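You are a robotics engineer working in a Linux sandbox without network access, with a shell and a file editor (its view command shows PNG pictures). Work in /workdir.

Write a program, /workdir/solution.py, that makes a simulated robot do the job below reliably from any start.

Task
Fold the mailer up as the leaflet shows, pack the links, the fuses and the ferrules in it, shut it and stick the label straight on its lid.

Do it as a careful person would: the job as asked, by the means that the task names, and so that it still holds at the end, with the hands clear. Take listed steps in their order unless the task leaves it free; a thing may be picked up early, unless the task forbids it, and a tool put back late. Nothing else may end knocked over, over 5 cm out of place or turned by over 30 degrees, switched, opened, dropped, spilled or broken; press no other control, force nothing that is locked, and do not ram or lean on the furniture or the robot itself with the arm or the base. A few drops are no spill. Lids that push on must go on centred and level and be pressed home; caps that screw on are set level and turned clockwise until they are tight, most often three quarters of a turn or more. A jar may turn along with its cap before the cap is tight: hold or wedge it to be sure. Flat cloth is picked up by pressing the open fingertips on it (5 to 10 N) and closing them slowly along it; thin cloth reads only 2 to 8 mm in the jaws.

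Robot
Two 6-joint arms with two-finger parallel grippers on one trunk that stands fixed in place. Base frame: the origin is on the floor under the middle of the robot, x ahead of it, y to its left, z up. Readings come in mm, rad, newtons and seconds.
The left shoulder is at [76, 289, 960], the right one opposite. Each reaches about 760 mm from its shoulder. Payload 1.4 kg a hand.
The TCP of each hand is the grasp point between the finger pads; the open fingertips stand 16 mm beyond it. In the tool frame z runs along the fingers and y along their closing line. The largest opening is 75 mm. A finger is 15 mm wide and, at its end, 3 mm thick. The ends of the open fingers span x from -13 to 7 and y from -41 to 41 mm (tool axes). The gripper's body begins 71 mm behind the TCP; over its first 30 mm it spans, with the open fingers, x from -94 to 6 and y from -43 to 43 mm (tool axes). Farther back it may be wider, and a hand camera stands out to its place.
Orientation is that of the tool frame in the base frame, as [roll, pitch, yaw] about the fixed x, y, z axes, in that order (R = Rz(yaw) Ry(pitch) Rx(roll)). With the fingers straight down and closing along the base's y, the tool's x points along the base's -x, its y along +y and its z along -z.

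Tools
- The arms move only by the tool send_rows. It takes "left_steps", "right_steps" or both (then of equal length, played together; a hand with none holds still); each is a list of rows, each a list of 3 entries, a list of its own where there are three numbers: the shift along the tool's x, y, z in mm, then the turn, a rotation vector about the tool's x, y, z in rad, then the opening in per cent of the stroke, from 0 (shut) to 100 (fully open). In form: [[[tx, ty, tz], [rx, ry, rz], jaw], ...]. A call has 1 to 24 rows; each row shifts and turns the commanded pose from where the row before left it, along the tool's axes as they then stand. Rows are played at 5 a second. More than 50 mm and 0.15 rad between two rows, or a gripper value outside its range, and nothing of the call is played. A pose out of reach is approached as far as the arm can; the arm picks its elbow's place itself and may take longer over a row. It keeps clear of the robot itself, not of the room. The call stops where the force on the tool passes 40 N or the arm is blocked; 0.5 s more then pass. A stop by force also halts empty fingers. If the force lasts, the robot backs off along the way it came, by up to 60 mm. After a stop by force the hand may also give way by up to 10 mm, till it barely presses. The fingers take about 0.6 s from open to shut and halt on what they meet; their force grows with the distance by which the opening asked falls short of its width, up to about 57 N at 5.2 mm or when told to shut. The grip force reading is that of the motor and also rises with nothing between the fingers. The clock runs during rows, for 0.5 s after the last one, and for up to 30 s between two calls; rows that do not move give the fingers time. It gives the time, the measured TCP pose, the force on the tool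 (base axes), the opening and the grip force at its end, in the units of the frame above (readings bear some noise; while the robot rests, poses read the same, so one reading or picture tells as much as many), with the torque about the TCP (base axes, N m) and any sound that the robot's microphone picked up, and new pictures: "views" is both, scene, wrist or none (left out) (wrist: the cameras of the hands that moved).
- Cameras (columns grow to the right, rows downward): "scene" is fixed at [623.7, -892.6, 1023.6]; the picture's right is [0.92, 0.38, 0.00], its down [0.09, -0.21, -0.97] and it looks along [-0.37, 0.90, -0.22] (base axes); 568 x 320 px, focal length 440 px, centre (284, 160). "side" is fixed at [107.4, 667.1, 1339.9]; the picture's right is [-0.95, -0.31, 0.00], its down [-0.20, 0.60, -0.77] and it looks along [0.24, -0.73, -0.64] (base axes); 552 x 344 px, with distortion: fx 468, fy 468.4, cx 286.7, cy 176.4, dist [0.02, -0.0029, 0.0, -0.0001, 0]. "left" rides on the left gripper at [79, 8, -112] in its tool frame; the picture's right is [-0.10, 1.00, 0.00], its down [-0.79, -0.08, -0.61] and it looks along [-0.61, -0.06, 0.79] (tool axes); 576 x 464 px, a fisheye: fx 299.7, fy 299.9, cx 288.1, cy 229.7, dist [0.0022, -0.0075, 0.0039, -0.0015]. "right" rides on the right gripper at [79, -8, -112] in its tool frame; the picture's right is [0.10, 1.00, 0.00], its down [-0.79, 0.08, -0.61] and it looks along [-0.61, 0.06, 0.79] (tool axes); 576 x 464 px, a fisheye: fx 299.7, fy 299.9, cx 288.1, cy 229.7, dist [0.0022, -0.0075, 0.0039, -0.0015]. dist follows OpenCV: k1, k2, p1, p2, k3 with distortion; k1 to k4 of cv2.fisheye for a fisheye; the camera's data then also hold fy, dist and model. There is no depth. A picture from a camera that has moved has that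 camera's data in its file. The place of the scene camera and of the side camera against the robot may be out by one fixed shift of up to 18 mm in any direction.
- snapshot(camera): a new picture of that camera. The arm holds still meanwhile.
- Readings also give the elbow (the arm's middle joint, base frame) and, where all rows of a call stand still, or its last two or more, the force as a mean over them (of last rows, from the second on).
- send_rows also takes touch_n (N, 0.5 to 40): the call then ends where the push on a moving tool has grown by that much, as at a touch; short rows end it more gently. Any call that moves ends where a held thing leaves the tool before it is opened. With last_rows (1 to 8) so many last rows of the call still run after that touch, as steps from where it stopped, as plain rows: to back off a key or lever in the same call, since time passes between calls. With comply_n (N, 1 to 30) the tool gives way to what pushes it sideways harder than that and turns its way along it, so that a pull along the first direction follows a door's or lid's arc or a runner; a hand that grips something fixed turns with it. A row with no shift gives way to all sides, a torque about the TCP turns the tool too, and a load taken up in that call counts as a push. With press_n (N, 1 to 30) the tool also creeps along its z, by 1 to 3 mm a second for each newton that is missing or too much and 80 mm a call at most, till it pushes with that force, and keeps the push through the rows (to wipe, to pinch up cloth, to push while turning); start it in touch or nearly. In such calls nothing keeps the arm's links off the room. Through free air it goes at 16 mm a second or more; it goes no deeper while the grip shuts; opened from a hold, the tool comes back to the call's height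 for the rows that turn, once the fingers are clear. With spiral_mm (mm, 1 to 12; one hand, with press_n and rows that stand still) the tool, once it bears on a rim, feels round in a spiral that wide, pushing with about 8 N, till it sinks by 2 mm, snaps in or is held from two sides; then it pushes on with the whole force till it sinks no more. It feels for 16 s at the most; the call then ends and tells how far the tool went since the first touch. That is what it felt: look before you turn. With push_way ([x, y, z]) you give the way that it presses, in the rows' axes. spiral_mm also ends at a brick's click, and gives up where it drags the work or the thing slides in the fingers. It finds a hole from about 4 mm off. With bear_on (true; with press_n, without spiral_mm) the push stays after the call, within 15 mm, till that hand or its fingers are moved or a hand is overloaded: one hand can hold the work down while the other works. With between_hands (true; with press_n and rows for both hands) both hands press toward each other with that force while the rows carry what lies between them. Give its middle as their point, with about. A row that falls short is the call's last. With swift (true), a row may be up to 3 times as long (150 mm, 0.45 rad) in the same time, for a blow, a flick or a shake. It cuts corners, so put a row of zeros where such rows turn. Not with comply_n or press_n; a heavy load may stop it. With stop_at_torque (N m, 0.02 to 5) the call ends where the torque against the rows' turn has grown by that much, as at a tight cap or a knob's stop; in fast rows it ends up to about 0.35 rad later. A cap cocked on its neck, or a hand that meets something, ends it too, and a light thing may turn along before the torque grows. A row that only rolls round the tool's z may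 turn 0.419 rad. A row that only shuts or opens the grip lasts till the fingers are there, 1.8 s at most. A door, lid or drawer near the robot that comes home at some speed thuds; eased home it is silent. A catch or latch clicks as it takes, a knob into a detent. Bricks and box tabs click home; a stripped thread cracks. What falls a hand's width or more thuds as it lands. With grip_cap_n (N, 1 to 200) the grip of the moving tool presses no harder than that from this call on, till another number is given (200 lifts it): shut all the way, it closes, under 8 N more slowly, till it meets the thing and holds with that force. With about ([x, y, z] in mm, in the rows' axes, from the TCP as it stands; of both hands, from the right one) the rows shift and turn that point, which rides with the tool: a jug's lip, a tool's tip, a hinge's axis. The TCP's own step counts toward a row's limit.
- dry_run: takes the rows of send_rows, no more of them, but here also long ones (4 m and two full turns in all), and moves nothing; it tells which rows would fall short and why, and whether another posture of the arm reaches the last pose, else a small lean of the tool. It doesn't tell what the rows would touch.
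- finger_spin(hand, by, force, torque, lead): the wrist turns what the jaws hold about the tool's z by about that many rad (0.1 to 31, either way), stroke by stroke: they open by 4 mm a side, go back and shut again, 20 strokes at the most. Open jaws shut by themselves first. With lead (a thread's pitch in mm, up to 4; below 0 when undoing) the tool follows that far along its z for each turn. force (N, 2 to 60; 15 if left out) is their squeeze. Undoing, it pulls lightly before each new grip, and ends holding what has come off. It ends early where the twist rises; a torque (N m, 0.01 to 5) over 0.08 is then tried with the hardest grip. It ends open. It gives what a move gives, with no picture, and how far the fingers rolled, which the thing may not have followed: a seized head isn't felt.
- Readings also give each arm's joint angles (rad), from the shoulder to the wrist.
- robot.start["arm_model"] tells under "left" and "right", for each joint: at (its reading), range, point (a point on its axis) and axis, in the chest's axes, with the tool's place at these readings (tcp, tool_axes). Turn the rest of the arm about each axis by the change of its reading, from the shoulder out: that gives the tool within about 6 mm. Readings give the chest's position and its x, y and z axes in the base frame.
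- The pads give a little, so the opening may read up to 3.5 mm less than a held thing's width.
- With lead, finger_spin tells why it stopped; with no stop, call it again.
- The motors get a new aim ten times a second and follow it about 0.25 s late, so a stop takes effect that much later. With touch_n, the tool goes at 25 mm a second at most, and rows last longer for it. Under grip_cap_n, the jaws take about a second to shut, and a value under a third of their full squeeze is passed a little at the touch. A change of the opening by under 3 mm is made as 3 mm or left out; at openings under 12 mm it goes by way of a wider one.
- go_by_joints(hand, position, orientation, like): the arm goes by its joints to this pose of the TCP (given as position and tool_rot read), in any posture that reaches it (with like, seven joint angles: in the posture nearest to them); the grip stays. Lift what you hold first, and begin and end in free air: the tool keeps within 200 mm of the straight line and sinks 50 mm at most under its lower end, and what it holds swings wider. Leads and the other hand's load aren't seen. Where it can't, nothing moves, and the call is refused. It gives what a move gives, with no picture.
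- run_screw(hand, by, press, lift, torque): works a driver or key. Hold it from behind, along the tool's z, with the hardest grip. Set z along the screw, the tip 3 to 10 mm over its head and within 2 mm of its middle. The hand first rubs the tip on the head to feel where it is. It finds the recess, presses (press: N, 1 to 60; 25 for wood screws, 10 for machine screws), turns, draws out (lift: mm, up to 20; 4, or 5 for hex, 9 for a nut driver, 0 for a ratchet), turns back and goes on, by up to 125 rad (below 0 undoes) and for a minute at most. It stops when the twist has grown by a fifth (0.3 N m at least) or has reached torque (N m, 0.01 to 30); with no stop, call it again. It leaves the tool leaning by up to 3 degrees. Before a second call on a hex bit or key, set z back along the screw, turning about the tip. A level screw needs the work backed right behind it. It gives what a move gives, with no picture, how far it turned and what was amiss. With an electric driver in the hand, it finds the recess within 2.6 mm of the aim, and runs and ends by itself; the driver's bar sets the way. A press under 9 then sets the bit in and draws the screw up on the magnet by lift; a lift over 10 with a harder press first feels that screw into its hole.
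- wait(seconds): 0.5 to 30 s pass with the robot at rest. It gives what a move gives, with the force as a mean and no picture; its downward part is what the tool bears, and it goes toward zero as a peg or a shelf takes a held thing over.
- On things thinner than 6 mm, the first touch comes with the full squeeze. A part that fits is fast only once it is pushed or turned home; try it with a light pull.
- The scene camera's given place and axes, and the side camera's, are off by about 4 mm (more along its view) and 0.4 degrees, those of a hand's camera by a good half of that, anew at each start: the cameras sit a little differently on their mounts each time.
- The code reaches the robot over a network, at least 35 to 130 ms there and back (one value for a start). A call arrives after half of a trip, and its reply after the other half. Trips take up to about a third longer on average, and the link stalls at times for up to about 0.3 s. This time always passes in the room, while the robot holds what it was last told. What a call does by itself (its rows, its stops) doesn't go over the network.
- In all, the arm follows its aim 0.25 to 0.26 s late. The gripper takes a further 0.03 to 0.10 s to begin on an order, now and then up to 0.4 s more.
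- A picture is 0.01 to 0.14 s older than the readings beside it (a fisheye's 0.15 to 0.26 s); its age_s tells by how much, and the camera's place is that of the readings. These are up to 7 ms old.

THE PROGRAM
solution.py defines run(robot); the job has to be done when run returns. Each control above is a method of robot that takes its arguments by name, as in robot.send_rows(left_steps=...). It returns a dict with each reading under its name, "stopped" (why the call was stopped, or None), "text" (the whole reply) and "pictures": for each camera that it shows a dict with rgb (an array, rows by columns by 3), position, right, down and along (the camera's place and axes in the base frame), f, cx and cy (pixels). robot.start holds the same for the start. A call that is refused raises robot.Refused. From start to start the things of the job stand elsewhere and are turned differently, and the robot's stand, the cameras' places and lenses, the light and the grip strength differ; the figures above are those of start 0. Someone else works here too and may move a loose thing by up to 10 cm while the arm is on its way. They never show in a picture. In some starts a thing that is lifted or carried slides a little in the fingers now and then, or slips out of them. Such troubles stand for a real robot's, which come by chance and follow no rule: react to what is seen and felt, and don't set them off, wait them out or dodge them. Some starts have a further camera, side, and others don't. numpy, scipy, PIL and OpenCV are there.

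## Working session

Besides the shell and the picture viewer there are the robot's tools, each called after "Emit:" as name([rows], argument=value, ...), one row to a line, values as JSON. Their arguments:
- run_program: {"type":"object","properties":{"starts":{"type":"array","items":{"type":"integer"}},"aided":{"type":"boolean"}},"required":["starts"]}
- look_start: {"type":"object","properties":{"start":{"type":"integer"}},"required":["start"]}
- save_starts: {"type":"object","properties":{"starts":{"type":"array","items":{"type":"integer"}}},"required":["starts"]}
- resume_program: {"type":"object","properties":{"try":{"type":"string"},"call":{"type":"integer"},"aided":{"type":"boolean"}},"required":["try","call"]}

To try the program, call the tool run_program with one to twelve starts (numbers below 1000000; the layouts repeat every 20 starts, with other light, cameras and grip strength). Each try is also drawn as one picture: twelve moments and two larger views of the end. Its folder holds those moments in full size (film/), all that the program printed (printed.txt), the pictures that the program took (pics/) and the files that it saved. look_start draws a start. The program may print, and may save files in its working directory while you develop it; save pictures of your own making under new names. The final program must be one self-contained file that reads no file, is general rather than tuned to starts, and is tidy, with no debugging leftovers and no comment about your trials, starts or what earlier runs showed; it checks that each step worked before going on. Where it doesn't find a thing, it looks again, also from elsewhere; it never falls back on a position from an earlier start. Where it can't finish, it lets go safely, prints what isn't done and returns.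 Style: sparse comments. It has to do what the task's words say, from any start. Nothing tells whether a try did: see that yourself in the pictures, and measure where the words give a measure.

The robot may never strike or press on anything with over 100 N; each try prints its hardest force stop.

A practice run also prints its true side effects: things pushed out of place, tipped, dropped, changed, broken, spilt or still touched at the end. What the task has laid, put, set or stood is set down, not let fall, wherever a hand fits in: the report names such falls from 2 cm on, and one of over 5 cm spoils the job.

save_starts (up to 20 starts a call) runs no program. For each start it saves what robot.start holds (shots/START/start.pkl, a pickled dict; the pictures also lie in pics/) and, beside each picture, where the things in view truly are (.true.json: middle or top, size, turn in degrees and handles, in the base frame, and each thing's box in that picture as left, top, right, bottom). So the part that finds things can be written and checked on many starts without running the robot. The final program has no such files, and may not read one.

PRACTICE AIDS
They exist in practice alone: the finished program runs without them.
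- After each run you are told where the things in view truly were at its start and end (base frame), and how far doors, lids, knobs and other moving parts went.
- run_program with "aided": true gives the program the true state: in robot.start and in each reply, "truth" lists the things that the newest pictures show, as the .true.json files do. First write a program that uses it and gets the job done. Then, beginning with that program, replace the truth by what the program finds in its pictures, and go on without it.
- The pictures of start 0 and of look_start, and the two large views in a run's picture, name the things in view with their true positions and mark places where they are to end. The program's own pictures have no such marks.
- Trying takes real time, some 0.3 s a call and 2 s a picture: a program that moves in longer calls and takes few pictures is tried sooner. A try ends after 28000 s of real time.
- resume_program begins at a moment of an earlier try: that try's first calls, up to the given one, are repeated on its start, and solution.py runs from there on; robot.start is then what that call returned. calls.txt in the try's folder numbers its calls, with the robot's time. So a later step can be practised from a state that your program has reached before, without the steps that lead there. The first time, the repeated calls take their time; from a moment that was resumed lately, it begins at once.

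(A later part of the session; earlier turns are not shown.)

Emit:
run_program(starts=[100,101,102,103,104,105,106,107,108,109])

```text
start 100: the program ran to its end; ended at 943 s after 500 calls; force stops 1, the hardest at 42 N; side effects: none; picture: runs/138_start100/film.png
truly, at the start (base frame, mm): mailer middle [279.0, 31.0, 721.0], turned -111.0 degrees; links middle [483.0, -191.0, 737.0], turned 5.0 degrees; mailer inside top [283.0, 29.0, 723.0], turned -111.0 degrees; fuses middle [489.0, -269.0, 737.0], turned 5.0 degrees; ferrules middle [495.0, -346.0, 737.0], turned 5.0 degrees; label middle [397.0, 340.0, 795.0], turned -91.0 degrees; mailer left outer wall middle [321.0, 142.0, 721.0], turned to -0.0 degrees (shut 90.0, open 0.0); mailer left wall top middle [335.0, 178.0, 721.0], turned to -0.0 degrees (shut 90.0, open 0.0); mailer left back ear middle [395.0, 97.0, 721.0], turned to 0.0 degrees (shut 90.0, open 0.0); mailer left front ear middle [235.0, 157.0, 721.0], turned to -0.0 degrees (shut 90.0, open 0.0); mailer left inner wall middle [348.0, 214.0, 721.0], turned to -0.0 degrees (shut 90.0, open 0.0); mailer back wall middle [361.0, 0.0, 721.0], turned to -0.0 degrees (shut 90.0, open 0.0); mailer front wall middle [198.0, 61.0, 721.0], turned to 0.0 degrees (shut 90.0, open 0.0); mailer left lid wing middle [474.0, 62.0, 721.0], turned to 0.0 degrees (shut 90.0, open 0.0); mailer lid middle [441.0, -30.0, 721.0], turned to -0.0 degrees (shut 90.0, open 0.0); mailer right back ear middle [323.0, -96.0, 721.0], turned to 0.0 degrees (shut 90.0, open 0.0)
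truly, at the end (base frame, mm): mailer middle [402.0, -85.0, 721.0], turned -95.0 degrees; links middle [403.0, -87.0, 731.0], turned -6.0 degrees; mailer inside top [406.0, -86.0, 723.0], turned -95.0 degrees; fuses middle [396.0, -87.0, 747.0], turned -4.0 degrees; ferrules middle [403.0, -86.0, 763.0], turned -5.0 degrees; label middle [400.0, -108.0, 792.0], turned -95.0 degrees; mailer left wall top middle [408.0, -5.0, 792.0], turned to 93.9 degrees (shut 90.0, open 0.0); mailer right wall top middle [395.0, -165.0, 792.0], turned to 92.5 degrees (shut 90.0, open 0.0); mailer left outer wall middle [409.0, -2.0, 757.0], turned to 89.6 degrees (shut 90.0, open 0.0); mailer left front ear middle [379.0, -3.0, 756.0], turned to 89.5 degrees (shut 90.0, open 0.0); mailer left lid wing middle [410.0, -14.0, 764.0], turned to 91.4 degrees (shut 90.0, open 0.0); mailer right outer wall middle [395.0, -168.0, 757.0], turned to 89.6 degrees (shut 90.0, open 0.0); mailer left inner wall middle [408.0, -9.0, 757.0], turned to 85.5 degrees (shut 90.0, open 0.0); mailer right front ear middle [366.0, -163.0, 756.0], turned to 89.5 degrees (shut 90.0, open 0.0); mailer right inner wall middle [396.0, -161.0, 758.0], turned to 86.9 degrees (shut 90.0, open 0.0); mailer right lid wing middle [398.0, -155.0, 764.0], turned to 94.3 degrees (shut 90.0, open 0.0)
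truly, parts that move: mailer left outer wall turns from 90 (shut) to 0 (open) degrees: -0 at the start, -0 to 90.4 on the way, 89.6 at the end; mailer left wall top turns from 90 (shut) to 0 (open) degrees: -0 at the start, -0.6 to 94.1 on the way, 93.9 at the end; mailer left back ear turns from 90 (shut) to 0 (open) degrees: 0 at the start, -40.9 to 162.3 on the way, 89.5 at the end; mailer left front ear turns from 90 (shut) to 0 (open) degrees: -0 at the start, -38.6 to 167.8 on the way, 89.5 at the end; mailer left inner wall turns from 90 (shut) to 0 (open) degrees: -0 at the start, -0 to 124.6 on the way, 85.5 at the end; mailer back wall turns from 90 (shut) to 0 (open) degrees: -0 at the start, -1.3 to 151.7 on the way, 91.1 at the end; mailer front wall turns from 90 (shut) to 0 (open) degrees: 0 at the start, 0 to 151.5 on the way, 89.3 at the end; mailer left lid wing turns from 90 (shut) to 0 (open) degrees: 0 at the start, 0 to 154.5 on the way, 91.4 at the end
Trying again: lost sight of the mailer
Trying again: the lid stands at 53 degrees
Trying again: the mailer was moved
Trying again: right hand out of reach, approached as far as the arm can: row 1 (row 1: joint 4 at its end (1 is at the shoulder); short by 31.0 mm and 0.105 rad)
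While backing away: right hand out of reach, approached as far as the arm can: row 1 (row 1: joint 4 at its end (1 is at the shoulder); short by 36.0 mm and 0.035 rad)
While backing away: right hand out of reach, approached as far as the arm can: row 1 (row 1: joint 4 at its end (1 is at the shoulder); short by 28.0 mm and 0.035 rad)
While backing away: right hand out of reach, approached as far as the arm can: row 1 (row 1: joint 4 at its end (1 is at the shoulder); short by 32.0 mm and 0.035 rad)
Trying again: right hand out of reach, approached as far as the arm can: row 1 (row 1: the arm would meet the other arm; short by 30.0 mm and 0.105 rad)
While backing away: left hand out of reach, approached as far as the arm can: row 1 (row 1: the arm would meet the other arm; short by 36.0 mm and 0.035 rad)
While backing away: left hand out of reach, approached as far as the arm can: row 1 (row 1: the arm would meet the other arm; short by 35.0 mm and 0.035 rad)
While backing away: left hand out of reach, approached as far as the arm can: row 1 (row 1: the arm would meet the other arm; short by 25.0 mm and 0.035 rad)
Trying again: the mailer was moved
While backing away: right hand out of reach, approached as far as the arm can: row 1 (row 1: joint 4 at its end (1 is at the shoulder); short by 29.0 mm and 0.0 rad)
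While backing away: right hand out of reach, approached as far as the arm can: row 1 (row 1: joint 4 at its end (1 is at the shoulder); short by 27.0 mm and 0.017 rad)
While backing away: right hand out of reach, approached as far as the arm can: row 1 (row 1: joint 4 at its end (1 is at the shoulder); short by 27.0 mm and 0.017 rad)
The mailer is folded, packed, shut and labelled.

start 101: the program ran to its end; ended at 766 s after 369 calls; force stops 0; side effects: none; picture: runs/138_start101/film.png
truly, at the start (base frame, mm): mailer middle [307.0, -41.0, 721.0], turned -77.0 degrees; links middle [493.0, -207.0, 737.0], turned -4.0 degrees; mailer inside top [311.0, -40.0, 723.0], turned -77.0 degrees; fuses middle [488.0, -284.0, 737.0], turned -4.0 degrees; ferrules middle [482.0, -362.0, 737.0], turned -4.0 degrees; label middle [393.0, 342.0, 795.0], turned -90.0 degrees; mailer left outer wall middle [279.0, 74.0, 721.0], turned to -0.0 degrees (shut 90.0, open 0.0); mailer left wall top middle [270.0, 112.0, 721.0], turned to -0.0 degrees (shut 90.0, open 0.0); mailer left front ear middle [200.0, 39.0, 721.0], turned to -0.0 degrees (shut 90.0, open 0.0); mailer left inner wall middle [261.0, 149.0, 721.0], turned to -0.0 degrees (shut 90.0, open 0.0); mailer left back ear middle [366.0, 78.0, 721.0], turned to 0.0 degrees (shut 90.0, open 0.0); mailer right inner wall middle [352.0, -232.0, 721.0], turned to -0.0 degrees (shut 90.0, open 0.0); mailer front wall middle [222.0, -62.0, 721.0], turned to 0.0 degrees (shut 90.0, open 0.0); mailer right wall top middle [343.0, -195.0, 721.0], turned to -0.0 degrees (shut 90.0, open 0.0); mailer right outer wall middle [334.0, -157.0, 721.0], turned to -0.0 degrees (shut 90.0, open 0.0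); mailer right front ear middle [247.0, -161.0, 721.0], turned to -0.0 degrees (shut 90.0, open 0.0)
truly, at the end (base frame, mm): mailer middle [378.0, -11.0, 721.0], turned -94.0 degrees; links middle [380.0, -12.0, 731.0], turned -4.0 degrees; mailer inside top [382.0, -11.0, 723.0], turned -94.0 degrees; fuses middle [382.0, -14.0, 747.0], turned -3.0 degrees; ferrules middle [382.0, -13.0, 763.0], turned -3.0 degrees; label middle [377.0, -32.0, 792.0], turned -94.0 degrees; mailer left wall top middle [383.0, 69.0, 792.0], turned to 93.2 degrees (shut 90.0, open 0.0); mailer right wall top middle [373.0, -91.0, 792.0], turned to 94.4 degrees (shut 90.0, open 0.0); mailer left outer wall middle [383.0, 72.0, 757.0], turned to 89.6 degrees (shut 90.0, open 0.0); mailer right outer wall middle [373.0, -94.0, 757.0], turned to 89.6 degrees (shut 90.0, open 0.0); mailer left front ear middle [354.0, 71.0, 756.0], turned to 89.5 degrees (shut 90.0, open 0.0); mailer right front ear middle [344.0, -89.0, 756.0], turned to 89.5 degrees (shut 90.0, open 0.0); mailer left lid wing middle [385.0, 59.0, 764.0], turned to 92.5 degrees (shut 90.0, open 0.0); mailer left inner wall middle [383.0, 65.0, 758.0], turned to 86.2 degrees (shut 90.0, open 0.0); mailer right lid wing middle [376.0, -81.0, 764.0], turned to 93.9 degrees (shut 90.0, open 0.0); mailer right inner wall middle [373.0, -87.0, 757.0], turned to 85.0 degrees (shut 90.0, open 0.0)
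truly, parts that move: mailer left outer wall turns from 90 (shut) to 0 (open) degrees: -0 at the start, -0 to 90.4 on the way, 89.6 at the end; mailer left wall top turns from 90 (shut) to 0 (open) degrees: -0 at the start, -0.8 to 93.4 on the way, 93.2 at the end; mailer left front ear turns from 90 (shut) to 0 (open) degrees: -0 at the start, -47.7 to 168.3 on the way, 89.5 at the end; mailer left inner wall turns from 90 (shut) to 0 (open) degrees: -0 at the start, -0 to 126.1 on the way, 86.2 at the end; mailer left back ear turns from 90 (shut) to 0 (open) degrees: 0 at the start, -48.7 to 167.9 on the way, 89.5 at the end; mailer right inner wall turns from 90 (shut) to 0 (open) degrees: -0 at the start, -0 to 125 on the way, 85 at the end; mailer front wall turns from 90 (shut) to 0 (open) degrees: 0 at the start, 0 to 154.1 on the way, 89.3 at the end; mailer right wall top turns from 90 (shut) to 0 (open) degrees: -0 at the start, -0.7 to 94.7 on the way, 94.4 at the end
The mailer is folded, packed, shut and labelled.

start 102: the program ran to its end; ended at 754 s after 359 calls; force stops 0; side effects: none; picture: runs/138_start102/film.png
truly, at the start (base frame, mm): mailer middle [270.0, -45.0, 721.0], turned -112.0 degrees; links middle [463.0, -273.0, 737.0], turned 3.0 degrees; mailer inside top [273.0, -46.0, 723.0], turned -112.0 degrees; fuses middle [467.0, -351.0, 737.0], turned 3.0 degrees; ferrules middle [470.0, -429.0, 737.0], turned 3.0 degrees; label middle [396.0, 298.0, 795.0], turned -91.0 degrees; mailer left outer wall middle [314.0, 66.0, 721.0], turned to -0.0 degrees (shut 90.0, open 0.0); mailer left front ear middle [228.0, 82.0, 721.0], turned to -0.0 degrees (shut 90.0, open 0.0); mailer front wall middle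 [189.0, -13.0, 721.0], turned to 0.0 degrees (shut 90.0, open 0.0); mailer left wall top middle [328.0, 102.0, 721.0], turned to -0.0 degrees (shut 90.0, open 0.0); mailer left back ear middle [387.0, 19.0, 721.0], turned to 0.0 degrees (shut 90.0, open 0.0); mailer back wall middle [351.0, -77.0, 721.0], turned to -0.0 degrees (shut 90.0, open 0.0); mailer left inner wall middle [342.0, 137.0, 721.0], turned to -0.0 degrees (shut 90.0, open 0.0); mailer right lid wing middle [393.0, -200.0, 721.0], turned to 0.0 degrees (shut 90.0, open 0.0); mailer right back ear middle [311.0, -172.0, 721.0], turned to 0.0 degrees (shut 90.0, open 0.0); mailer right front ear middle [152.0, -109.0, 721.0], turned to -0.0 degrees (shut 90.0, open 0.0)
truly, at the end (base frame, mm): mailer middle [398.0, 2.0, 721.0], turned -89.0 degrees; links middle [407.0, 1.0, 731.0], turned 2.0 degrees; mailer inside top [402.0, 2.0, 723.0], turned -89.0 degrees; ferrules middle [405.0, 3.0, 763.0], turned 0.0 degrees; label middle [395.0, -18.0, 792.0], turned -88.0 degrees; mailer left wall top middle [397.0, 82.0, 792.0], turned to 93.2 degrees (shut 90.0, open 0.0); mailer right wall top middle [399.0, -78.0, 792.0], turned to 93.6 degrees (shut 90.0, open 0.0); label feeder middle [442.0, 297.0, 757.0], turned -91.0 degrees; mailer left outer wall middle [397.0, 86.0, 757.0], turned to 89.6 degrees (shut 90.0, open 0.0); mailer right outer wall middle [399.0, -81.0, 757.0], turned to 89.6 degrees (shut 90.0, open 0.0); mailer left front ear middle [368.0, 82.0, 756.0], turned to 89.5 degrees (shut 90.0, open 0.0); mailer left lid wing middle [399.0, 73.0, 764.0], turned to 92.0 degrees (shut 90.0, open 0.0); mailer left inner wall middle [397.0, 79.0, 758.0], turned to 86.2 degrees (shut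 90.0, open 0.0); mailer right lid wing middle [401.0, -68.0, 764.0], turned to 94.3 degrees (shut 90.0, open 0.0); mailer right inner wall middle [399.0, -74.0, 757.0], turned to 85.8 degrees (shut 90.0, open 0.0); mailer left back ear middle [425.0, 83.0, 755.0], turned to 89.5 degrees (shut 90.0, open 0.0)
truly, parts that move: mailer left outer wall turns from 90 (shut) to 0 (open) degrees: -0 at the start, -0 to 90.6 on the way, 89.6 at the end; mailer left front ear turns from 90 (shut) to 0 (open) degrees: -0 at the start, -36.4 to 168.1 on the way, 89.5 at the end; mailer front wall turns from 90 (shut) to 0 (open) degrees: 0 at the start, 0 to 151 on the way, 89.3 at the end; mailer left wall top turns from 90 (shut) to 0 (open) degrees: -0 at the start, -0.8 to 93.3 on the way, 93.2 at the end; mailer left back ear turns from 90 (shut) to 0 (open) degrees: 0 at the start, -39.4 to 166.3 on the way, 89.5 at the end; mailer back wall turns from 90 (shut) to 0 (open) degrees: -0 at the start, -0 to 151.2 on the way, 91.1 at the end; mailer left inner wall turns from 90 (shut) to 0 (open) degrees: -0 at the start, -0 to 121.7 on the way, 86.2 at the end; mailer right lid wing turns from 90 (shut) to 0 (open) degrees: 0 at the start, -5.3 to 159 on the way, 94.3 at the end
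The mailer is folded, packed, shut and labelled.

start 103: the program ran to its end; ended at 846 s after 414 calls; force stops 0; side effects: none; picture: runs/138_start103/film.png
truly, at the start (base frame, mm): mailer middle [246.0, 37.0, 721.0], turned -104.0 degrees; links middle [511.0, -176.0, 737.0], turned -8.0 degrees; mailer inside top [250.0, 36.0, 723.0], turned -104.0 degrees; fuses middle [501.0, -253.0, 737.0], turned -8.0 degrees; ferrules middle [490.0, -331.0, 737.0], turned -8.0 degrees; label middle [377.0, 401.0, 795.0], turned -88.0 degrees; mailer left back ear middle [354.0, 115.0, 721.0], turned to 0.0 degrees (shut 90.0, open 0.0); mailer left lid wing middle [436.0, 89.0, 721.0], turned to 0.0 degrees (shut 90.0, open 0.0); mailer left outer wall middle [275.0, 152.0, 721.0], turned to -0.0 degrees (shut 90.0, open 0.0); mailer left wall top middle [285.0, 190.0, 721.0], turned to -0.0 degrees (shut 90.0, open 0.0); mailer left inner wall middle [294.0, 226.0, 721.0], turned to -0.0 degrees (shut 90.0, open 0.0); mailer back wall middle [330.0, 15.0, 721.0], turned to -0.0 degrees (shut 90.0, open 0.0); mailer lid middle [413.0, -6.0, 721.0], turned to -0.0 degrees (shut 90.0, open 0.0); mailer left front ear middle [188.0, 157.0, 721.0], turned to -0.0 degrees (shut 90.0, open 0.0); mailer tuck flap middle [492.0, -26.0, 721.0], turned to 0.0 degrees (shut 90.0, open 0.0); mailer front wall middle [162.0, 58.0, 721.0], turned to 0.0 degrees (shut 90.0, open 0.0)
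truly, at the end (base frame, mm): mailer middle [411.0, -6.0, 721.0], turned -89.0 degrees; links middle [417.0, -10.0, 731.0], turned 3.0 degrees; mailer inside top [415.0, -6.0, 723.0], turned -89.0 degrees; label middle [410.0, -29.0, 792.0], turned -89.0 degrees; mailer left wall top middle [409.0, 74.0, 792.0], turned to 91.0 degrees (shut 90.0, open 0.0); mailer right wall top middle [413.0, -87.0, 792.0], turned to 93.7 degrees (shut 90.0, open 0.0); mailer left outer wall middle [409.0, 77.0, 757.0], turned to 89.6 degrees (shut 90.0, open 0.0); mailer right outer wall middle [413.0, -90.0, 757.0], turned to 89.6 degrees (shut 90.0, open 0.0); mailer left front ear middle [380.0, 73.0, 756.0], turned to 89.5 degrees (shut 90.0, open 0.0); mailer right lid wing middle [415.0, -79.0, 764.0], turned to 89.6 degrees (shut 90.0, open 0.0); mailer left inner wall middle [409.0, 70.0, 758.0], turned to 88.4 degrees (shut 90.0, open 0.0); mailer right inner wall middle [413.0, -83.0, 757.0], turned to 85.7 degrees (shut 90.0, open 0.0); mailer left lid wing middle [412.0, 63.0, 764.0], turned to 95.6 degrees (shut 90.0, open 0.0); mailer left back ear middle [437.0, 74.0, 755.0], turned to 89.5 degrees (shut 90.0, open 0.0); spares board middle [493.0, -252.0, 724.0], turned -98.0 degrees; mailer lid middle [411.0, -6.0, 790.0], turned to 91.5 degrees (shut 90.0, open 0.0)
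truly, parts that move: mailer left back ear turns from 90 (shut) to 0 (open) degrees: 0 at the start, -41.3 to 163.6 on the way, 89.5 at the end; mailer left lid wing turns from 90 (shut) to 0 (open) degrees: 0 at the start, 0 to 161.2 on the way, 95.6 at the end; mailer left outer wall turns from 90 (shut) to 0 (open) degrees: -0 at the start, -0 to 90.4 on the way, 89.6 at the end; mailer left wall top turns from 90 (shut) to 0 (open) degrees: -0 at the start, -0.9 to 91.4 on the way, 91 at the end; mailer left inner wall turns from 90 (shut) to 0 (open) degrees: -0 at the start, -0 to 129 on the way, 88.4 at the end; mailer back wall turns from 90 (shut) to 0 (open) degrees: -0 at the start, -0.3 to 151.9 on the way, 91.1 at the end; mailer lid turns from 90 (shut) to 0 (open) degrees: -0 at the start, -8.5 to 91.5 on the way, 91.5 at the end; mailer left front ear turns from 90 (shut) to 0 (open) degrees: -0 at the start, -46.7 to 167.7 on the way, 89.5 at the end
Trying again: stopped in row 6 (right hand): the held thing left the tool; the commanded pose is now the measured one
The mailer is folded, packed, shut and labelled.

start 104: the program ran to its end; ended at 834 s after 387 calls; force stops 0; side effects: none; picture: runs/138_start104/film.png
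truly, at the start (base frame, mm): mailer middle [412.0, 105.0, 721.0], turned -65.0 degrees; links middle [583.0, -169.0, 737.0], turned -5.0 degrees; mailer inside top [416.0, 107.0, 723.0], turned -65.0 degrees; fuses middle [576.0, -247.0, 737.0], turned -5.0 degrees; ferrules middle [569.0, -324.0, 737.0], turned -5.0 degrees; label middle [474.0, 366.0, 795.0], turned -89.0 degrees; mailer left outer wall middle [362.0, 213.0, 721.0], turned to -0.0 degrees (shut 90.0, open 0.0); mailer left front ear middle [291.0, 163.0, 721.0], turned to -0.0 degrees (shut 90.0, open 0.0); mailer left wall top middle [346.0, 249.0, 721.0], turned to -0.0 degrees (shut 90.0, open 0.0); mailer front wall middle [333.0, 69.0, 721.0], turned to 0.0 degrees (shut 90.0, open 0.0); mailer left back ear middle [447.0, 234.0, 721.0], turned to 0.0 degrees (shut 90.0, open 0.0); mailer back wall middle [491.0, 142.0, 721.0], turned to -0.0 degrees (shut 90.0, open 0.0); mailer left inner wall middle [330.0, 283.0, 721.0], turned to -0.0 degrees (shut 90.0, open 0.0); mailer right front ear middle [377.0, -24.0, 721.0], turned to -0.0 degrees (shut 90.0, open 0.0); mailer right outer wall middle [462.0, -3.0, 721.0], turned to -0.0 degrees (shut 90.0, open 0.0); mailer left lid wing middle [527.0, 266.0, 721.0], turned to 0.0 degrees (shut 90.0, open 0.0)
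truly, at the end (base frame, mm): mailer middle [405.0, 4.0, 721.0], turned -88.0 degrees; links middle [412.0, 3.0, 731.0], turned 4.0 degrees; mailer inside top [409.0, 4.0, 723.0], turned -88.0 degrees; fuses middle [412.0, 4.0, 747.0], turned 3.0 degrees; ferrules middle [409.0, 5.0, 763.0], turned 3.0 degrees; label middle [402.0, -16.0, 792.0], turned -88.0 degrees; mailer right wall top middle [407.0, -76.0, 793.0], turned to 84.8 degrees (shut 90.0, open 0.0); mailer left wall top middle [402.0, 84.0, 792.0], turned to 92.4 degrees (shut 90.0, open 0.0); mailer right outer wall middle [408.0, -80.0, 757.0], turned to 89.6 degrees (shut 90.0, open 0.0); mailer right front ear middle [378.0, -77.0, 756.0], turned to 89.5 degrees (shut 90.0, open 0.0); mailer right lid wing middle [409.0, -68.0, 764.0], turned to 89.8 degrees (shut 90.0, open 0.0); mailer right inner wall middle [407.0, -73.0, 759.0], turned to 94.6 degrees (shut 90.0, open 0.0); mailer left outer wall middle [401.0, 87.0, 757.0], turned to 89.6 degrees (shut 90.0, open 0.0); mailer right back ear middle [435.0, -75.0, 755.0], turned to 89.5 degrees (shut 90.0, open 0.0); mailer left front ear middle [372.0, 83.0, 756.0], turned to 89.5 degrees (shut 90.0, open 0.0); mailer left lid wing middle [404.0, 76.0, 764.0], turned to 90.2 degrees (shut 90.0, open 0.0)
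truly, parts that move: mailer left outer wall turns from 90 (shut) to 0 (open) degrees: -0 at the start, -0 to 90.4 on the way, 89.6 at the end; mailer left front ear turns from 90 (shut) to 0 (open) degrees: -0 at the start, -33.5 to 167.8 on the way, 89.5 at the end; mailer left wall top turns from 90 (shut) to 0 (open) degrees: -0 at the start, -1.1 to 92.6 on the way, 92.4 at the end; mailer front wall turns from 90 (shut) to 0 (open) degrees: 0 at the start, 0 to 150.2 on the way, 89.3 at the end; mailer left back ear turns from 90 (shut) to 0 (open) degrees: 0 at the start, -48.9 to 154.5 on the way, 89.5 at the end; mailer back wall turns from 90 (shut) to 0 (open) degrees: -0 at the start, -1.8 to 154.2 on the way, 91.1 at the end; mailer left inner wall turns from 90 (shut) to 0 (open) degrees: -0 at the start, -0 to 124.6 on the way, 87 at the end; mailer right front ear turns from 90 (shut) to 0 (open) degrees: -0 at the start, -33.5 to 167.1 on the way, 89.5 at the end
The mailer is folded, packed, shut and labelled.

start 105: the program ran to its end; ended at 783 s after 372 calls; force stops 0; side effects: none; picture: runs/138_start105/film.png
truly, at the start (base frame, mm): mailer middle [351.0, 0.0, 721.0], turned -80.0 degrees; links middle [543.0, -144.0, 737.0], turned -4.0 degrees; mailer inside top [355.0, 1.0, 723.0], turned -80.0 degrees; fuses middle [537.0, -222.0, 737.0], turned -4.0 degrees; ferrules middle [531.0, -300.0, 737.0], turned -4.0 degrees; label middle [442.0, 405.0, 795.0], turned -91.0 degrees; mailer right inner wall middle [386.0, -192.0, 721.0], turned to -0.0 degrees (shut 90.0, open 0.0); mailer right wall top middle [379.0, -155.0, 721.0], turned to -0.0 degrees (shut 90.0, open 0.0); mailer right outer wall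 middle [372.0, -117.0, 721.0], turned to -0.0 degrees (shut 90.0, open 0.0); mailer right front ear middle [285.0, -116.0, 721.0], turned to -0.0 degrees (shut 90.0, open 0.0); mailer right back ear middle [454.0, -85.0, 721.0], turned to 0.0 degrees (shut 90.0, open 0.0); mailer left outer wall middle [330.0, 117.0, 721.0], turned to -0.0 degrees (shut 90.0, open 0.0); mailer left wall top middle [323.0, 156.0, 721.0], turned to -0.0 degrees (shut 90.0, open 0.0); mailer left front ear middle [249.0, 86.0, 721.0], turned to -0.0 degrees (shut 90.0, open 0.0); mailer left inner wall middle [317.0, 193.0, 721.0], turned to -0.0 degrees (shut 90.0, open 0.0); spares board middle [529.0, -222.0, 724.0], turned -94.0 degrees
truly, at the end (base frame, mm): mailer middle [390.0, -14.0, 721.0], turned -91.0 degrees; links middle [394.0, -19.0, 731.0], turned 0.0 degrees; mailer inside top [394.0, -14.0, 723.0], turned -91.0 degrees; fuses middle [396.0, -15.0, 747.0], turned 0.0 degrees; ferrules middle [397.0, -15.0, 763.0], turned -1.0 degrees; label middle [388.0, -34.0, 792.0], turned -91.0 degrees; mailer left wall top middle [392.0, 66.0, 792.0], turned to 93.7 degrees (shut 90.0, open 0.0); mailer right wall top middle [389.0, -94.0, 792.0], turned to 94.3 degrees (shut 90.0, open 0.0); mailer left outer wall middle [392.0, 70.0, 757.0], turned to 89.6 degrees (shut 90.0, open 0.0); mailer left front ear middle [363.0, 67.0, 756.0], turned to 89.5 degrees (shut 90.0, open 0.0); mailer right outer wall middle [389.0, -97.0, 757.0], turned to 89.6 degrees (shut 90.0, open 0.0); mailer left lid wing middle [394.0, 57.0, 764.0], turned to 92.9 degrees (shut 90.0, open 0.0); mailer left inner wall middle [392.0, 63.0, 757.0], turned to 85.7 degrees (shut 90.0, open 0.0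); mailer right front ear middle [359.0, -93.0, 756.0], turned to 89.5 degrees (shut 90.0, open 0.0); mailer right lid wing middle [391.0, -84.0, 764.0], turned to 93.7 degrees (shut 90.0, open 0.0); mailer right inner wall middle [389.0, -90.0, 757.0], turned to 85.1 degrees (shut 90.0, open 0.0)
truly, parts that move: mailer right inner wall turns from 90 (shut) to 0 (open) degrees: -0 at the start, -0 to 124.2 on the way, 85.1 at the end; mailer right wall top turns from 90 (shut) to 0 (open) degrees: -0 at the start, -0.7 to 94.7 on the way, 94.3 at the end; mailer right outer wall turns from 90 (shut) to 0 (open) degrees: -0 at the start, -1.4 to 90.4 on the way, 89.6 at the end; mailer right front ear turns from 90 (shut) to 0 (open) degrees: -0 at the start, -34.5 to 170.7 on the way, 89.5 at the end; mailer right back ear turns from 90 (shut) to 0 (open) degrees: 0 at the start, -54.5 to 144.3 on the way, 89.5 at the end; mailer left outer wall turns from 90 (shut) to 0 (open) degrees: -0 at the start, -0 to 90.5 on the way, 89.6 at the end; mailer left wall top turns from 90 (shut) to 0 (open) degrees: -0 at the start, -0.9 to 93.9 on the way, 93.7 at the end; mailer left front ear turns from 90 (shut) to 0 (open) degrees: -0 at the start, -34.5 to 167.8 on the way, 89.5 at the end
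The mailer is folded, packed, shut and labelled.

start 106: the program ran to its end; ended at 796 s after 379 calls; force stops 0; side effects: none; picture: runs/138_start106/film.png
truly, at the start (base frame, mm): mailer middle [301.0, 89.0, 721.0], turned -88.0 degrees; links middle [503.0, -129.0, 737.0], turned -10.0 degrees; mailer inside top [305.0, 89.0, 723.0], turned -88.0 degrees; fuses middle [489.0, -205.0, 737.0], turned -10.0 degrees; ferrules middle [475.0, -282.0, 737.0], turned -10.0 degrees; label middle [403.0, 416.0, 795.0], turned -91.0 degrees; mailer back wall middle [388.0, 92.0, 721.0], turned to -0.0 degrees (shut 90.0, open 0.0); mailer left outer wall middle [297.0, 208.0, 721.0], turned to -0.0 degrees (shut 90.0, open 0.0); mailer front wall middle [214.0, 87.0, 721.0], turned to 0.0 degrees (shut 90.0, open 0.0); mailer left back ear middle [383.0, 194.0, 721.0], turned to 0.0 degrees (shut 90.0, open 0.0); mailer left front ear middle [212.0, 189.0, 721.0], turned to -0.0 degrees (shut 90.0, open 0.0); mailer left wall top middle [296.0, 247.0, 721.0], turned to -0.0 degrees (shut 90.0, open 0.0); mailer right outer wall middle [304.0, -30.0, 721.0], turned to -0.0 degrees (shut 90.0, open 0.0); mailer right back ear middle [389.0, -11.0, 721.0], turned to 0.0 degrees (shut 90.0, open 0.0); mailer right front ear middle [218.0, -16.0, 721.0], turned to -0.0 degrees (shut 90.0, open 0.0); mailer lid middle [473.0, 94.0, 721.0], turned to -0.0 degrees (shut 90.0, open 0.0)
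truly, at the end (base frame, mm): mailer middle [377.0, -6.0, 721.0], turned -90.0 degrees; links middle [384.0, -5.0, 731.0], turned 1.0 degrees; mailer inside top [381.0, -6.0, 723.0], turned -90.0 degrees; fuses middle [382.0, -6.0, 747.0], turned 1.0 degrees; ferrules middle [382.0, -5.0, 763.0], turned 0.0 degrees; label middle [372.0, -26.0, 792.0], turned -90.0 degrees; mailer right wall top middle [377.0, -86.0, 792.0], turned to 93.8 degrees (shut 90.0, open 0.0); mailer left wall top middle [377.0, 75.0, 792.0], turned to 94.5 degrees (shut 90.0, open 0.0); mailer right outer wall middle [377.0, -89.0, 757.0], turned to 89.6 degrees (shut 90.0, open 0.0); mailer left outer wall middle [377.0, 78.0, 757.0], turned to 89.6 degrees (shut 90.0, open 0.0); mailer right front ear middle [348.0, -86.0, 756.0], turned to 89.5 degrees (shut 90.0, open 0.0); mailer right lid wing middle [379.0, -78.0, 764.0], turned to 89.2 degrees (shut 90.0, open 0.0); mailer left front ear middle [348.0, 74.0, 756.0], turned to 89.5 degrees (shut 90.0, open 0.0); mailer left lid wing middle [379.0, 67.0, 764.0], turned to 89.2 degrees (shut 90.0, open 0.0); mailer right inner wall middle [377.0, -82.0, 757.0], turned to 85.6 degrees (shut 90.0, open 0.0); mailer left inner wall middle [377.0, 71.0, 757.0], turned to 84.9 degrees (shut 90.0, open 0.0)
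truly, parts that move: mailer back wall turns from 90 (shut) to 0 (open) degrees: -0 at the start, -3.5 to 154.2 on the way, 91.1 at the end; mailer left outer wall turns from 90 (shut) to 0 (open) degrees: -0 at the start, -0 to 90.4 on the way, 89.6 at the end; mailer front wall turns from 90 (shut) to 0 (open) degrees: 0 at the start, 0 to 154.4 on the way, 89.3 at the end; mailer left back ear turns from 90 (shut) to 0 (open) degrees: 0 at the start, -49.4 to 165.3 on the way, 89.5 at the end; mailer left front ear turns from 90 (shut) to 0 (open) degrees: -0 at the start, -48.9 to 168.3 on the way, 89.5 at the end; mailer left wall top turns from 90 (shut) to 0 (open) degrees: -0 at the start, -0.7 to 94.8 on the way, 94.5 at the end; mailer right outer wall turns from 90 (shut) to 0 (open) degrees: -0 at the start, -0.6 to 90.4 on the way, 89.6 at the end; mailer right back ear turns from 90 (shut) to 0 (open) degrees: 0 at the start, -49.5 to 166 on the way, 89.5 at the end
The mailer is folded, packed, shut and labelled.

start 107: the program ran to its end; ended at 770 s after 363 calls; force stops 0; side effects: none; picture: runs/138_start107/film.png
truly, at the start (base frame, mm): mailer middle [414.0, -27.0, 721.0], turned -95.0 degrees; links middle [561.0, -272.0, 737.0], turned 0.0 degrees; mailer inside top [418.0, -27.0, 723.0], turned -95.0 degrees; fuses middle [561.0, -350.0, 737.0], turned 0.0 degrees; ferrules middle [561.0, -428.0, 737.0], turned 0.0 degrees; label middle [486.0, 326.0, 795.0], turned -89.0 degrees; mailer left front ear middle [338.0, 83.0, 721.0], turned to -0.0 degrees (shut 90.0, open 0.0); mailer front wall middle [328.0, -19.0, 721.0], turned to 0.0 degrees (shut 90.0, open 0.0); mailer left outer wall middle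 [425.0, 92.0, 721.0], turned to -0.0 degrees (shut 90.0, open 0.0); mailer left wall top middle [429.0, 130.0, 721.0], turned to -0.0 degrees (shut 90.0, open 0.0); mailer right front ear middle [319.0, -121.0, 721.0], turned to -0.0 degrees (shut 90.0, open 0.0); mailer left inner wall middle [432.0, 168.0, 721.0], turned to -0.0 degrees (shut 90.0, open 0.0); mailer left back ear middle [509.0, 67.0, 721.0], turned to 0.0 degrees (shut 90.0, open 0.0); mailer right outer wall middle [403.0, -145.0, 721.0], turned to -0.0 degrees (shut 90.0, open 0.0); mailer back wall middle [501.0, -35.0, 721.0], turned to -0.0 degrees (shut 90.0, open 0.0); mailer right wall top middle [399.0, -184.0, 721.0], turned to -0.0 degrees (shut 90.0, open 0.0)
truly, at the end (base frame, mm): mailer middle [396.0, -7.0, 721.0], turned -93.0 degrees; links middle [399.0, -8.0, 731.0], turned -2.0 degrees; mailer inside top [400.0, -7.0, 723.0], turned -93.0 degrees; fuses middle [398.0, -8.0, 747.0], turned -2.0 degrees; ferrules middle [397.0, -7.0, 763.0], turned -3.0 degrees; label middle [393.0, -28.0, 792.0], turned -92.0 degrees; mailer right wall top middle [392.0, -87.0, 792.0], turned to 93.7 degrees (shut 90.0, open 0.0); mailer left wall top middle [399.0, 73.0, 792.0], turned to 94.4 degrees (shut 90.0, open 0.0); mailer right outer wall middle [392.0, -91.0, 757.0], turned to 89.6 degrees (shut 90.0, open 0.0); mailer right lid wing middle [395.0, -79.0, 764.0], turned to 90.7 degrees (shut 90.0, open 0.0); mailer left outer wall middle [399.0, 76.0, 757.0], turned to 89.6 degrees (shut 90.0, open 0.0); mailer right inner wall middle [392.0, -83.0, 757.0], turned to 85.7 degrees (shut 90.0, open 0.0); mailer left front ear middle [370.0, 74.0, 756.0], turned to 89.5 degrees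 (shut 90.0, open 0.0); mailer left lid wing middle [401.0, 65.0, 764.0], turned to 89.2 degrees (shut 90.0, open 0.0); mailer left inner wall middle [399.0, 69.0, 757.0], turned to 85.0 degrees (shut 90.0, open 0.0); mailer right back ear middle [420.0, -88.0, 755.0], turned to 89.5 degrees (shut 90.0, open 0.0)
truly, parts that move: mailer left front ear turns from 90 (shut) to 0 (open) degrees: -0 at the start, -38.2 to 172 on the way, 89.5 at the end; mailer front wall turns from 90 (shut) to 0 (open) degrees: 0 at the start, 0 to 151.5 on the way, 89.3 at the end; mailer left outer wall turns from 90 (shut) to 0 (open) degrees: -0 at the start, -0 to 90.4 on the way, 89.6 at the end; mailer left wall top turns from 90 (shut) to 0 (open) degrees: -0 at the start, -1.1 to 94.6 on the way, 94.4 at the end; mailer right front ear turns from 90 (shut) to 0 (open) degrees: -0 at the start, -38.2 to 170.4 on the way, 89.5 at the end; mailer left inner wall turns from 90 (shut) to 0 (open) degrees: -0 at the start, -0 to 125.6 on the way, 85 at the end; mailer left back ear turns from 90 (shut) to 0 (open) degrees: 0 at the start, -30.1 to 164.5 on the way, 89.5 at the end; mailer right outer wall turns from 90 (shut) to 0 (open) degrees: -0 at the start, -0.2 to 90.4 on the way, 89.6 at the end
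The mailer is folded, packed, shut and labelled.

start 108: the program ran to its end; ended at 778 s after 362 calls; force stops 0; side effects: none; picture: runs/138_start108/film.png
truly, at the start (base frame, mm): mailer middle [301.0, 21.0, 721.0], turned -89.0 degrees; links middle [514.0, -378.0, 737.0], turned -96.0 degrees; mailer inside top [305.0, 21.0, 723.0], turned -89.0 degrees; fuses middle [436.0, -370.0, 737.0], turned -96.0 degrees; ferrules middle [358.0, -362.0, 737.0], turned -96.0 degrees; label middle [445.0, 427.0, 795.0], turned -92.0 degrees; mailer front wall middle [214.0, 19.0, 721.0], turned to -0.0 degrees (shut 90.0, open 0.0); mailer left front ear middle [214.0, 122.0, 721.0], turned to -0.0 degrees (shut 90.0, open 0.0); mailer left outer wall middle [299.0, 140.0, 721.0], turned to -0.0 degrees (shut 90.0, open 0.0); mailer left wall top middle [298.0, 179.0, 721.0], turned to -0.0 degrees (shut 90.0, open 0.0); mailer left back ear middle [385.0, 125.0, 721.0], turned to 0.0 degrees (shut 90.0, open 0.0); mailer back wall middle [388.0, 22.0, 721.0], turned to -0.0 degrees (shut 90.0, open 0.0); mailer left inner wall middle [298.0, 217.0, 721.0], turned to -0.0 degrees (shut 90.0, open 0.0); mailer right front ear middle [217.0, -83.0, 721.0], turned to -0.0 degrees (shut 90.0, open 0.0); mailer right outer wall middle [303.0, -98.0, 721.0], turned to -0.0 degrees (shut 90.0, open 0.0); mailer right back ear middle [388.0, -80.0, 721.0], turned to 0.0 degrees (shut 90.0, open 0.0)
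truly, at the end (base frame, mm): mailer middle [378.0, -23.0, 721.0], turned -92.0 degrees; links middle [389.0, -24.0, 731.0], turned 180.0 degrees; mailer inside top [382.0, -23.0, 723.0], turned -92.0 degrees; fuses middle [389.0, -25.0, 747.0], turned -180.0 degrees; ferrules middle [381.0, -26.0, 763.0], turned 180.0 degrees; label middle [377.0, -44.0, 792.0], turned -91.0 degrees; mailer left wall top middle [381.0, 57.0, 792.0], turned to 90.6 degrees (shut 90.0, open 0.0); mailer right wall top middle [376.0, -103.0, 792.0], turned to 92.1 degrees (shut 90.0, open 0.0); mailer left outer wall middle [381.0, 61.0, 757.0], turned to 89.6 degrees (shut 90.0, open 0.0); mailer left front ear middle [351.0, 58.0, 756.0], turned to 89.5 degrees (shut 90.0, open 0.0); mailer right outer wall middle [376.0, -106.0, 757.0], turned to 89.6 degrees (shut 90.0, open 0.0); mailer left lid wing middle [383.0, 49.0, 764.0], turned to 90.8 degrees (shut 90.0, open 0.0); mailer left inner wall middle [380.0, 54.0, 758.0], turned to 88.8 degrees (shut 90.0, open 0.0); mailer right front ear middle [347.0, -102.0, 756.0], turned to 89.5 degrees (shut 90.0, open 0.0); mailer right lid wing middle [378.0, -95.0, 764.0], turned to 90.5 degrees (shut 90.0, open 0.0); mailer right inner wall middle [376.0, -99.0, 758.0], turned to 87.4 degrees (shut 90.0, open 0.0)
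truly, parts that move: mailer front wall turns from 90 (shut) to 0 (open) degrees: -0 at the start, -0 to 152.2 on the way, 89.3 at the end; mailer left front ear turns from 90 (shut) to 0 (open) degrees: -0 at the start, -40.8 to 167.1 on the way, 89.5 at the end; mailer left outer wall turns from 90 (shut) to 0 (open) degrees: -0 at the start, -0 to 90.4 on the way, 89.6 at the end; mailer left wall top turns from 90 (shut) to 0 (open) degrees: -0 at the start, -0.7 to 90.8 on the way, 90.6 at the end; mailer left back ear turns from 90 (shut) to 0 (open) degrees: 0 at the start, -39.9 to 160.8 on the way, 89.5 at the end; mailer back wall turns from 90 (shut) to 0 (open) degrees: -0 at the start, -0.4 to 151.4 on the way, 91.1 at the end; mailer left inner wall turns from 90 (shut) to 0 (open) degrees: -0 at the start, -0 to 129.5 on the way, 88.8 at the end; mailer right front ear turns from 90 (shut) to 0 (open) degrees: -0 at the start, -40.8 to 172 on the way, 89.5 at the end
The mailer is folded, packed, shut and labelled.

start 109: the program ran to its end; ended at 781 s after 373 calls; force stops 0; side effects: none; picture: runs/138_start109/film.png
truly, at the start (base frame, mm): mailer middle [366.0, -40.0, 721.0], turned -69.0 degrees; links middle [618.0, -279.0, 737.0], turned -8.0 degrees; mailer inside top [370.0, -39.0, 723.0], turned -69.0 degrees; fuses middle [607.0, -356.0, 737.0], turned -8.0 degrees; ferrules middle [595.0, -434.0, 737.0], turned -8.0 degrees; label middle [498.0, 264.0, 795.0], turned -92.0 degrees; mailer left front ear middle [249.0, 24.0, 721.0], turned to -0.0 degrees (shut 90.0, open 0.0); mailer left outer wall middle [323.0, 70.0, 721.0], turned to -0.0 degrees (shut 90.0, open 0.0); mailer left wall top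 middle [309.0, 107.0, 721.0], turned to 0.0 degrees (shut 90.0, open 0.0); mailer left inner wall middle [295.0, 142.0, 721.0], turned to 0.0 degrees (shut 90.0, open 0.0); mailer front wall middle [285.0, -72.0, 721.0], turned to 0.0 degrees (shut 90.0, open 0.0); mailer left back ear middle [409.0, 86.0, 721.0], turned to 0.0 degrees (shut 90.0, open 0.0); mailer back wall middle [447.0, -9.0, 721.0], turned to 0.0 degrees (shut 90.0, open 0.0); mailer right front ear middle [324.0, -167.0, 721.0], turned to -0.0 degrees (shut 90.0, open 0.0); mailer left lid wing middle [491.0, 113.0, 721.0], turned to -0.0 degrees (shut 90.0, open 0.0); mailer right outer wall middle [409.0, -151.0, 721.0], turned to -0.0 degrees (shut 90.0, open 0.0)
truly, at the end (base frame, mm): mailer middle [386.0, -48.0, 721.0], turned -92.0 degrees; links middle [388.0, -52.0, 731.0], turned 0.0 degrees; mailer inside top [390.0, -48.0, 723.0], turned -92.0 degrees; fuses middle [390.0, -48.0, 747.0], turned -1.0 degrees; ferrules middle [389.0, -48.0, 763.0], turned -1.0 degrees; label middle [387.0, -71.0, 792.0], turned -92.0 degrees; mailer left wall top middle [388.0, 32.0, 792.0], turned to 94.4 degrees (shut 90.0, open 0.0); mailer right wall top middle [384.0, -128.0, 792.0], turned to 94.4 degrees (shut 90.0, open 0.0); mailer left outer wall middle [389.0, 35.0, 757.0], turned to 89.6 degrees (shut 90.0, open 0.0); mailer right outer wall middle [384.0, -131.0, 757.0], turned to 89.6 degrees (shut 90.0, open 0.0); mailer left front ear middle [359.0, 33.0, 756.0], turned to 89.5 degrees (shut 90.0, open 0.0); mailer left lid wing middle [390.0, 23.0, 764.0], turned to 92.6 degrees (shut 90.0, open 0.0); mailer left inner wall middle [388.0, 28.0, 757.0], turned to 85.0 degrees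 (shut 90.0, open 0.0); mailer right front ear middle [355.0, -127.0, 756.0], turned to 89.5 degrees (shut 90.0, open 0.0); mailer right lid wing middle [387.0, -119.0, 764.0], turned to 92.6 degrees (shut 90.0, open 0.0); mailer right inner wall middle [384.0, -124.0, 757.0], turned to 85.0 degrees (shut 90.0, open 0.0)
truly, parts that move: mailer left front ear turns from 90 (shut) to 0 (open) degrees: -0 at the start, -34 to 169.6 on the way, 89.5 at the end; mailer left outer wall turns from 90 (shut) to 0 (open) degrees: -0 at the start, -0 to 90.4 on the way, 89.6 at the end; mailer left wall top turns from 90 (shut) to 0 (open) degrees: 0 at the start, -0.8 to 94.6 on the way, 94.4 at the end; mailer left inner wall turns from 90 (shut) to 0 (open) degrees: 0 at the start, 0 to 124.7 on the way, 85 at the end; mailer front wall turns from 90 (shut) to 0 (open) degrees: 0 at the start, 0 to 150.3 on the way, 89.3 at the end; mailer left back ear turns from 90 (shut) to 0 (open) degrees: 0 at the start, -54.2 to 158.4 on the way, 89.5 at the end; mailer back wall turns from 90 (shut) to 0 (open) degrees: 0 at the start, -0.5 to 155.9 on the way, 91.1 at the end; mailer right front ear turns from 90 (shut) to 0 (open) degrees: -0 at the start, -34 to 172 on the way, 89.5 at the end
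The mailer is folded, packed, shut and labelled.
```

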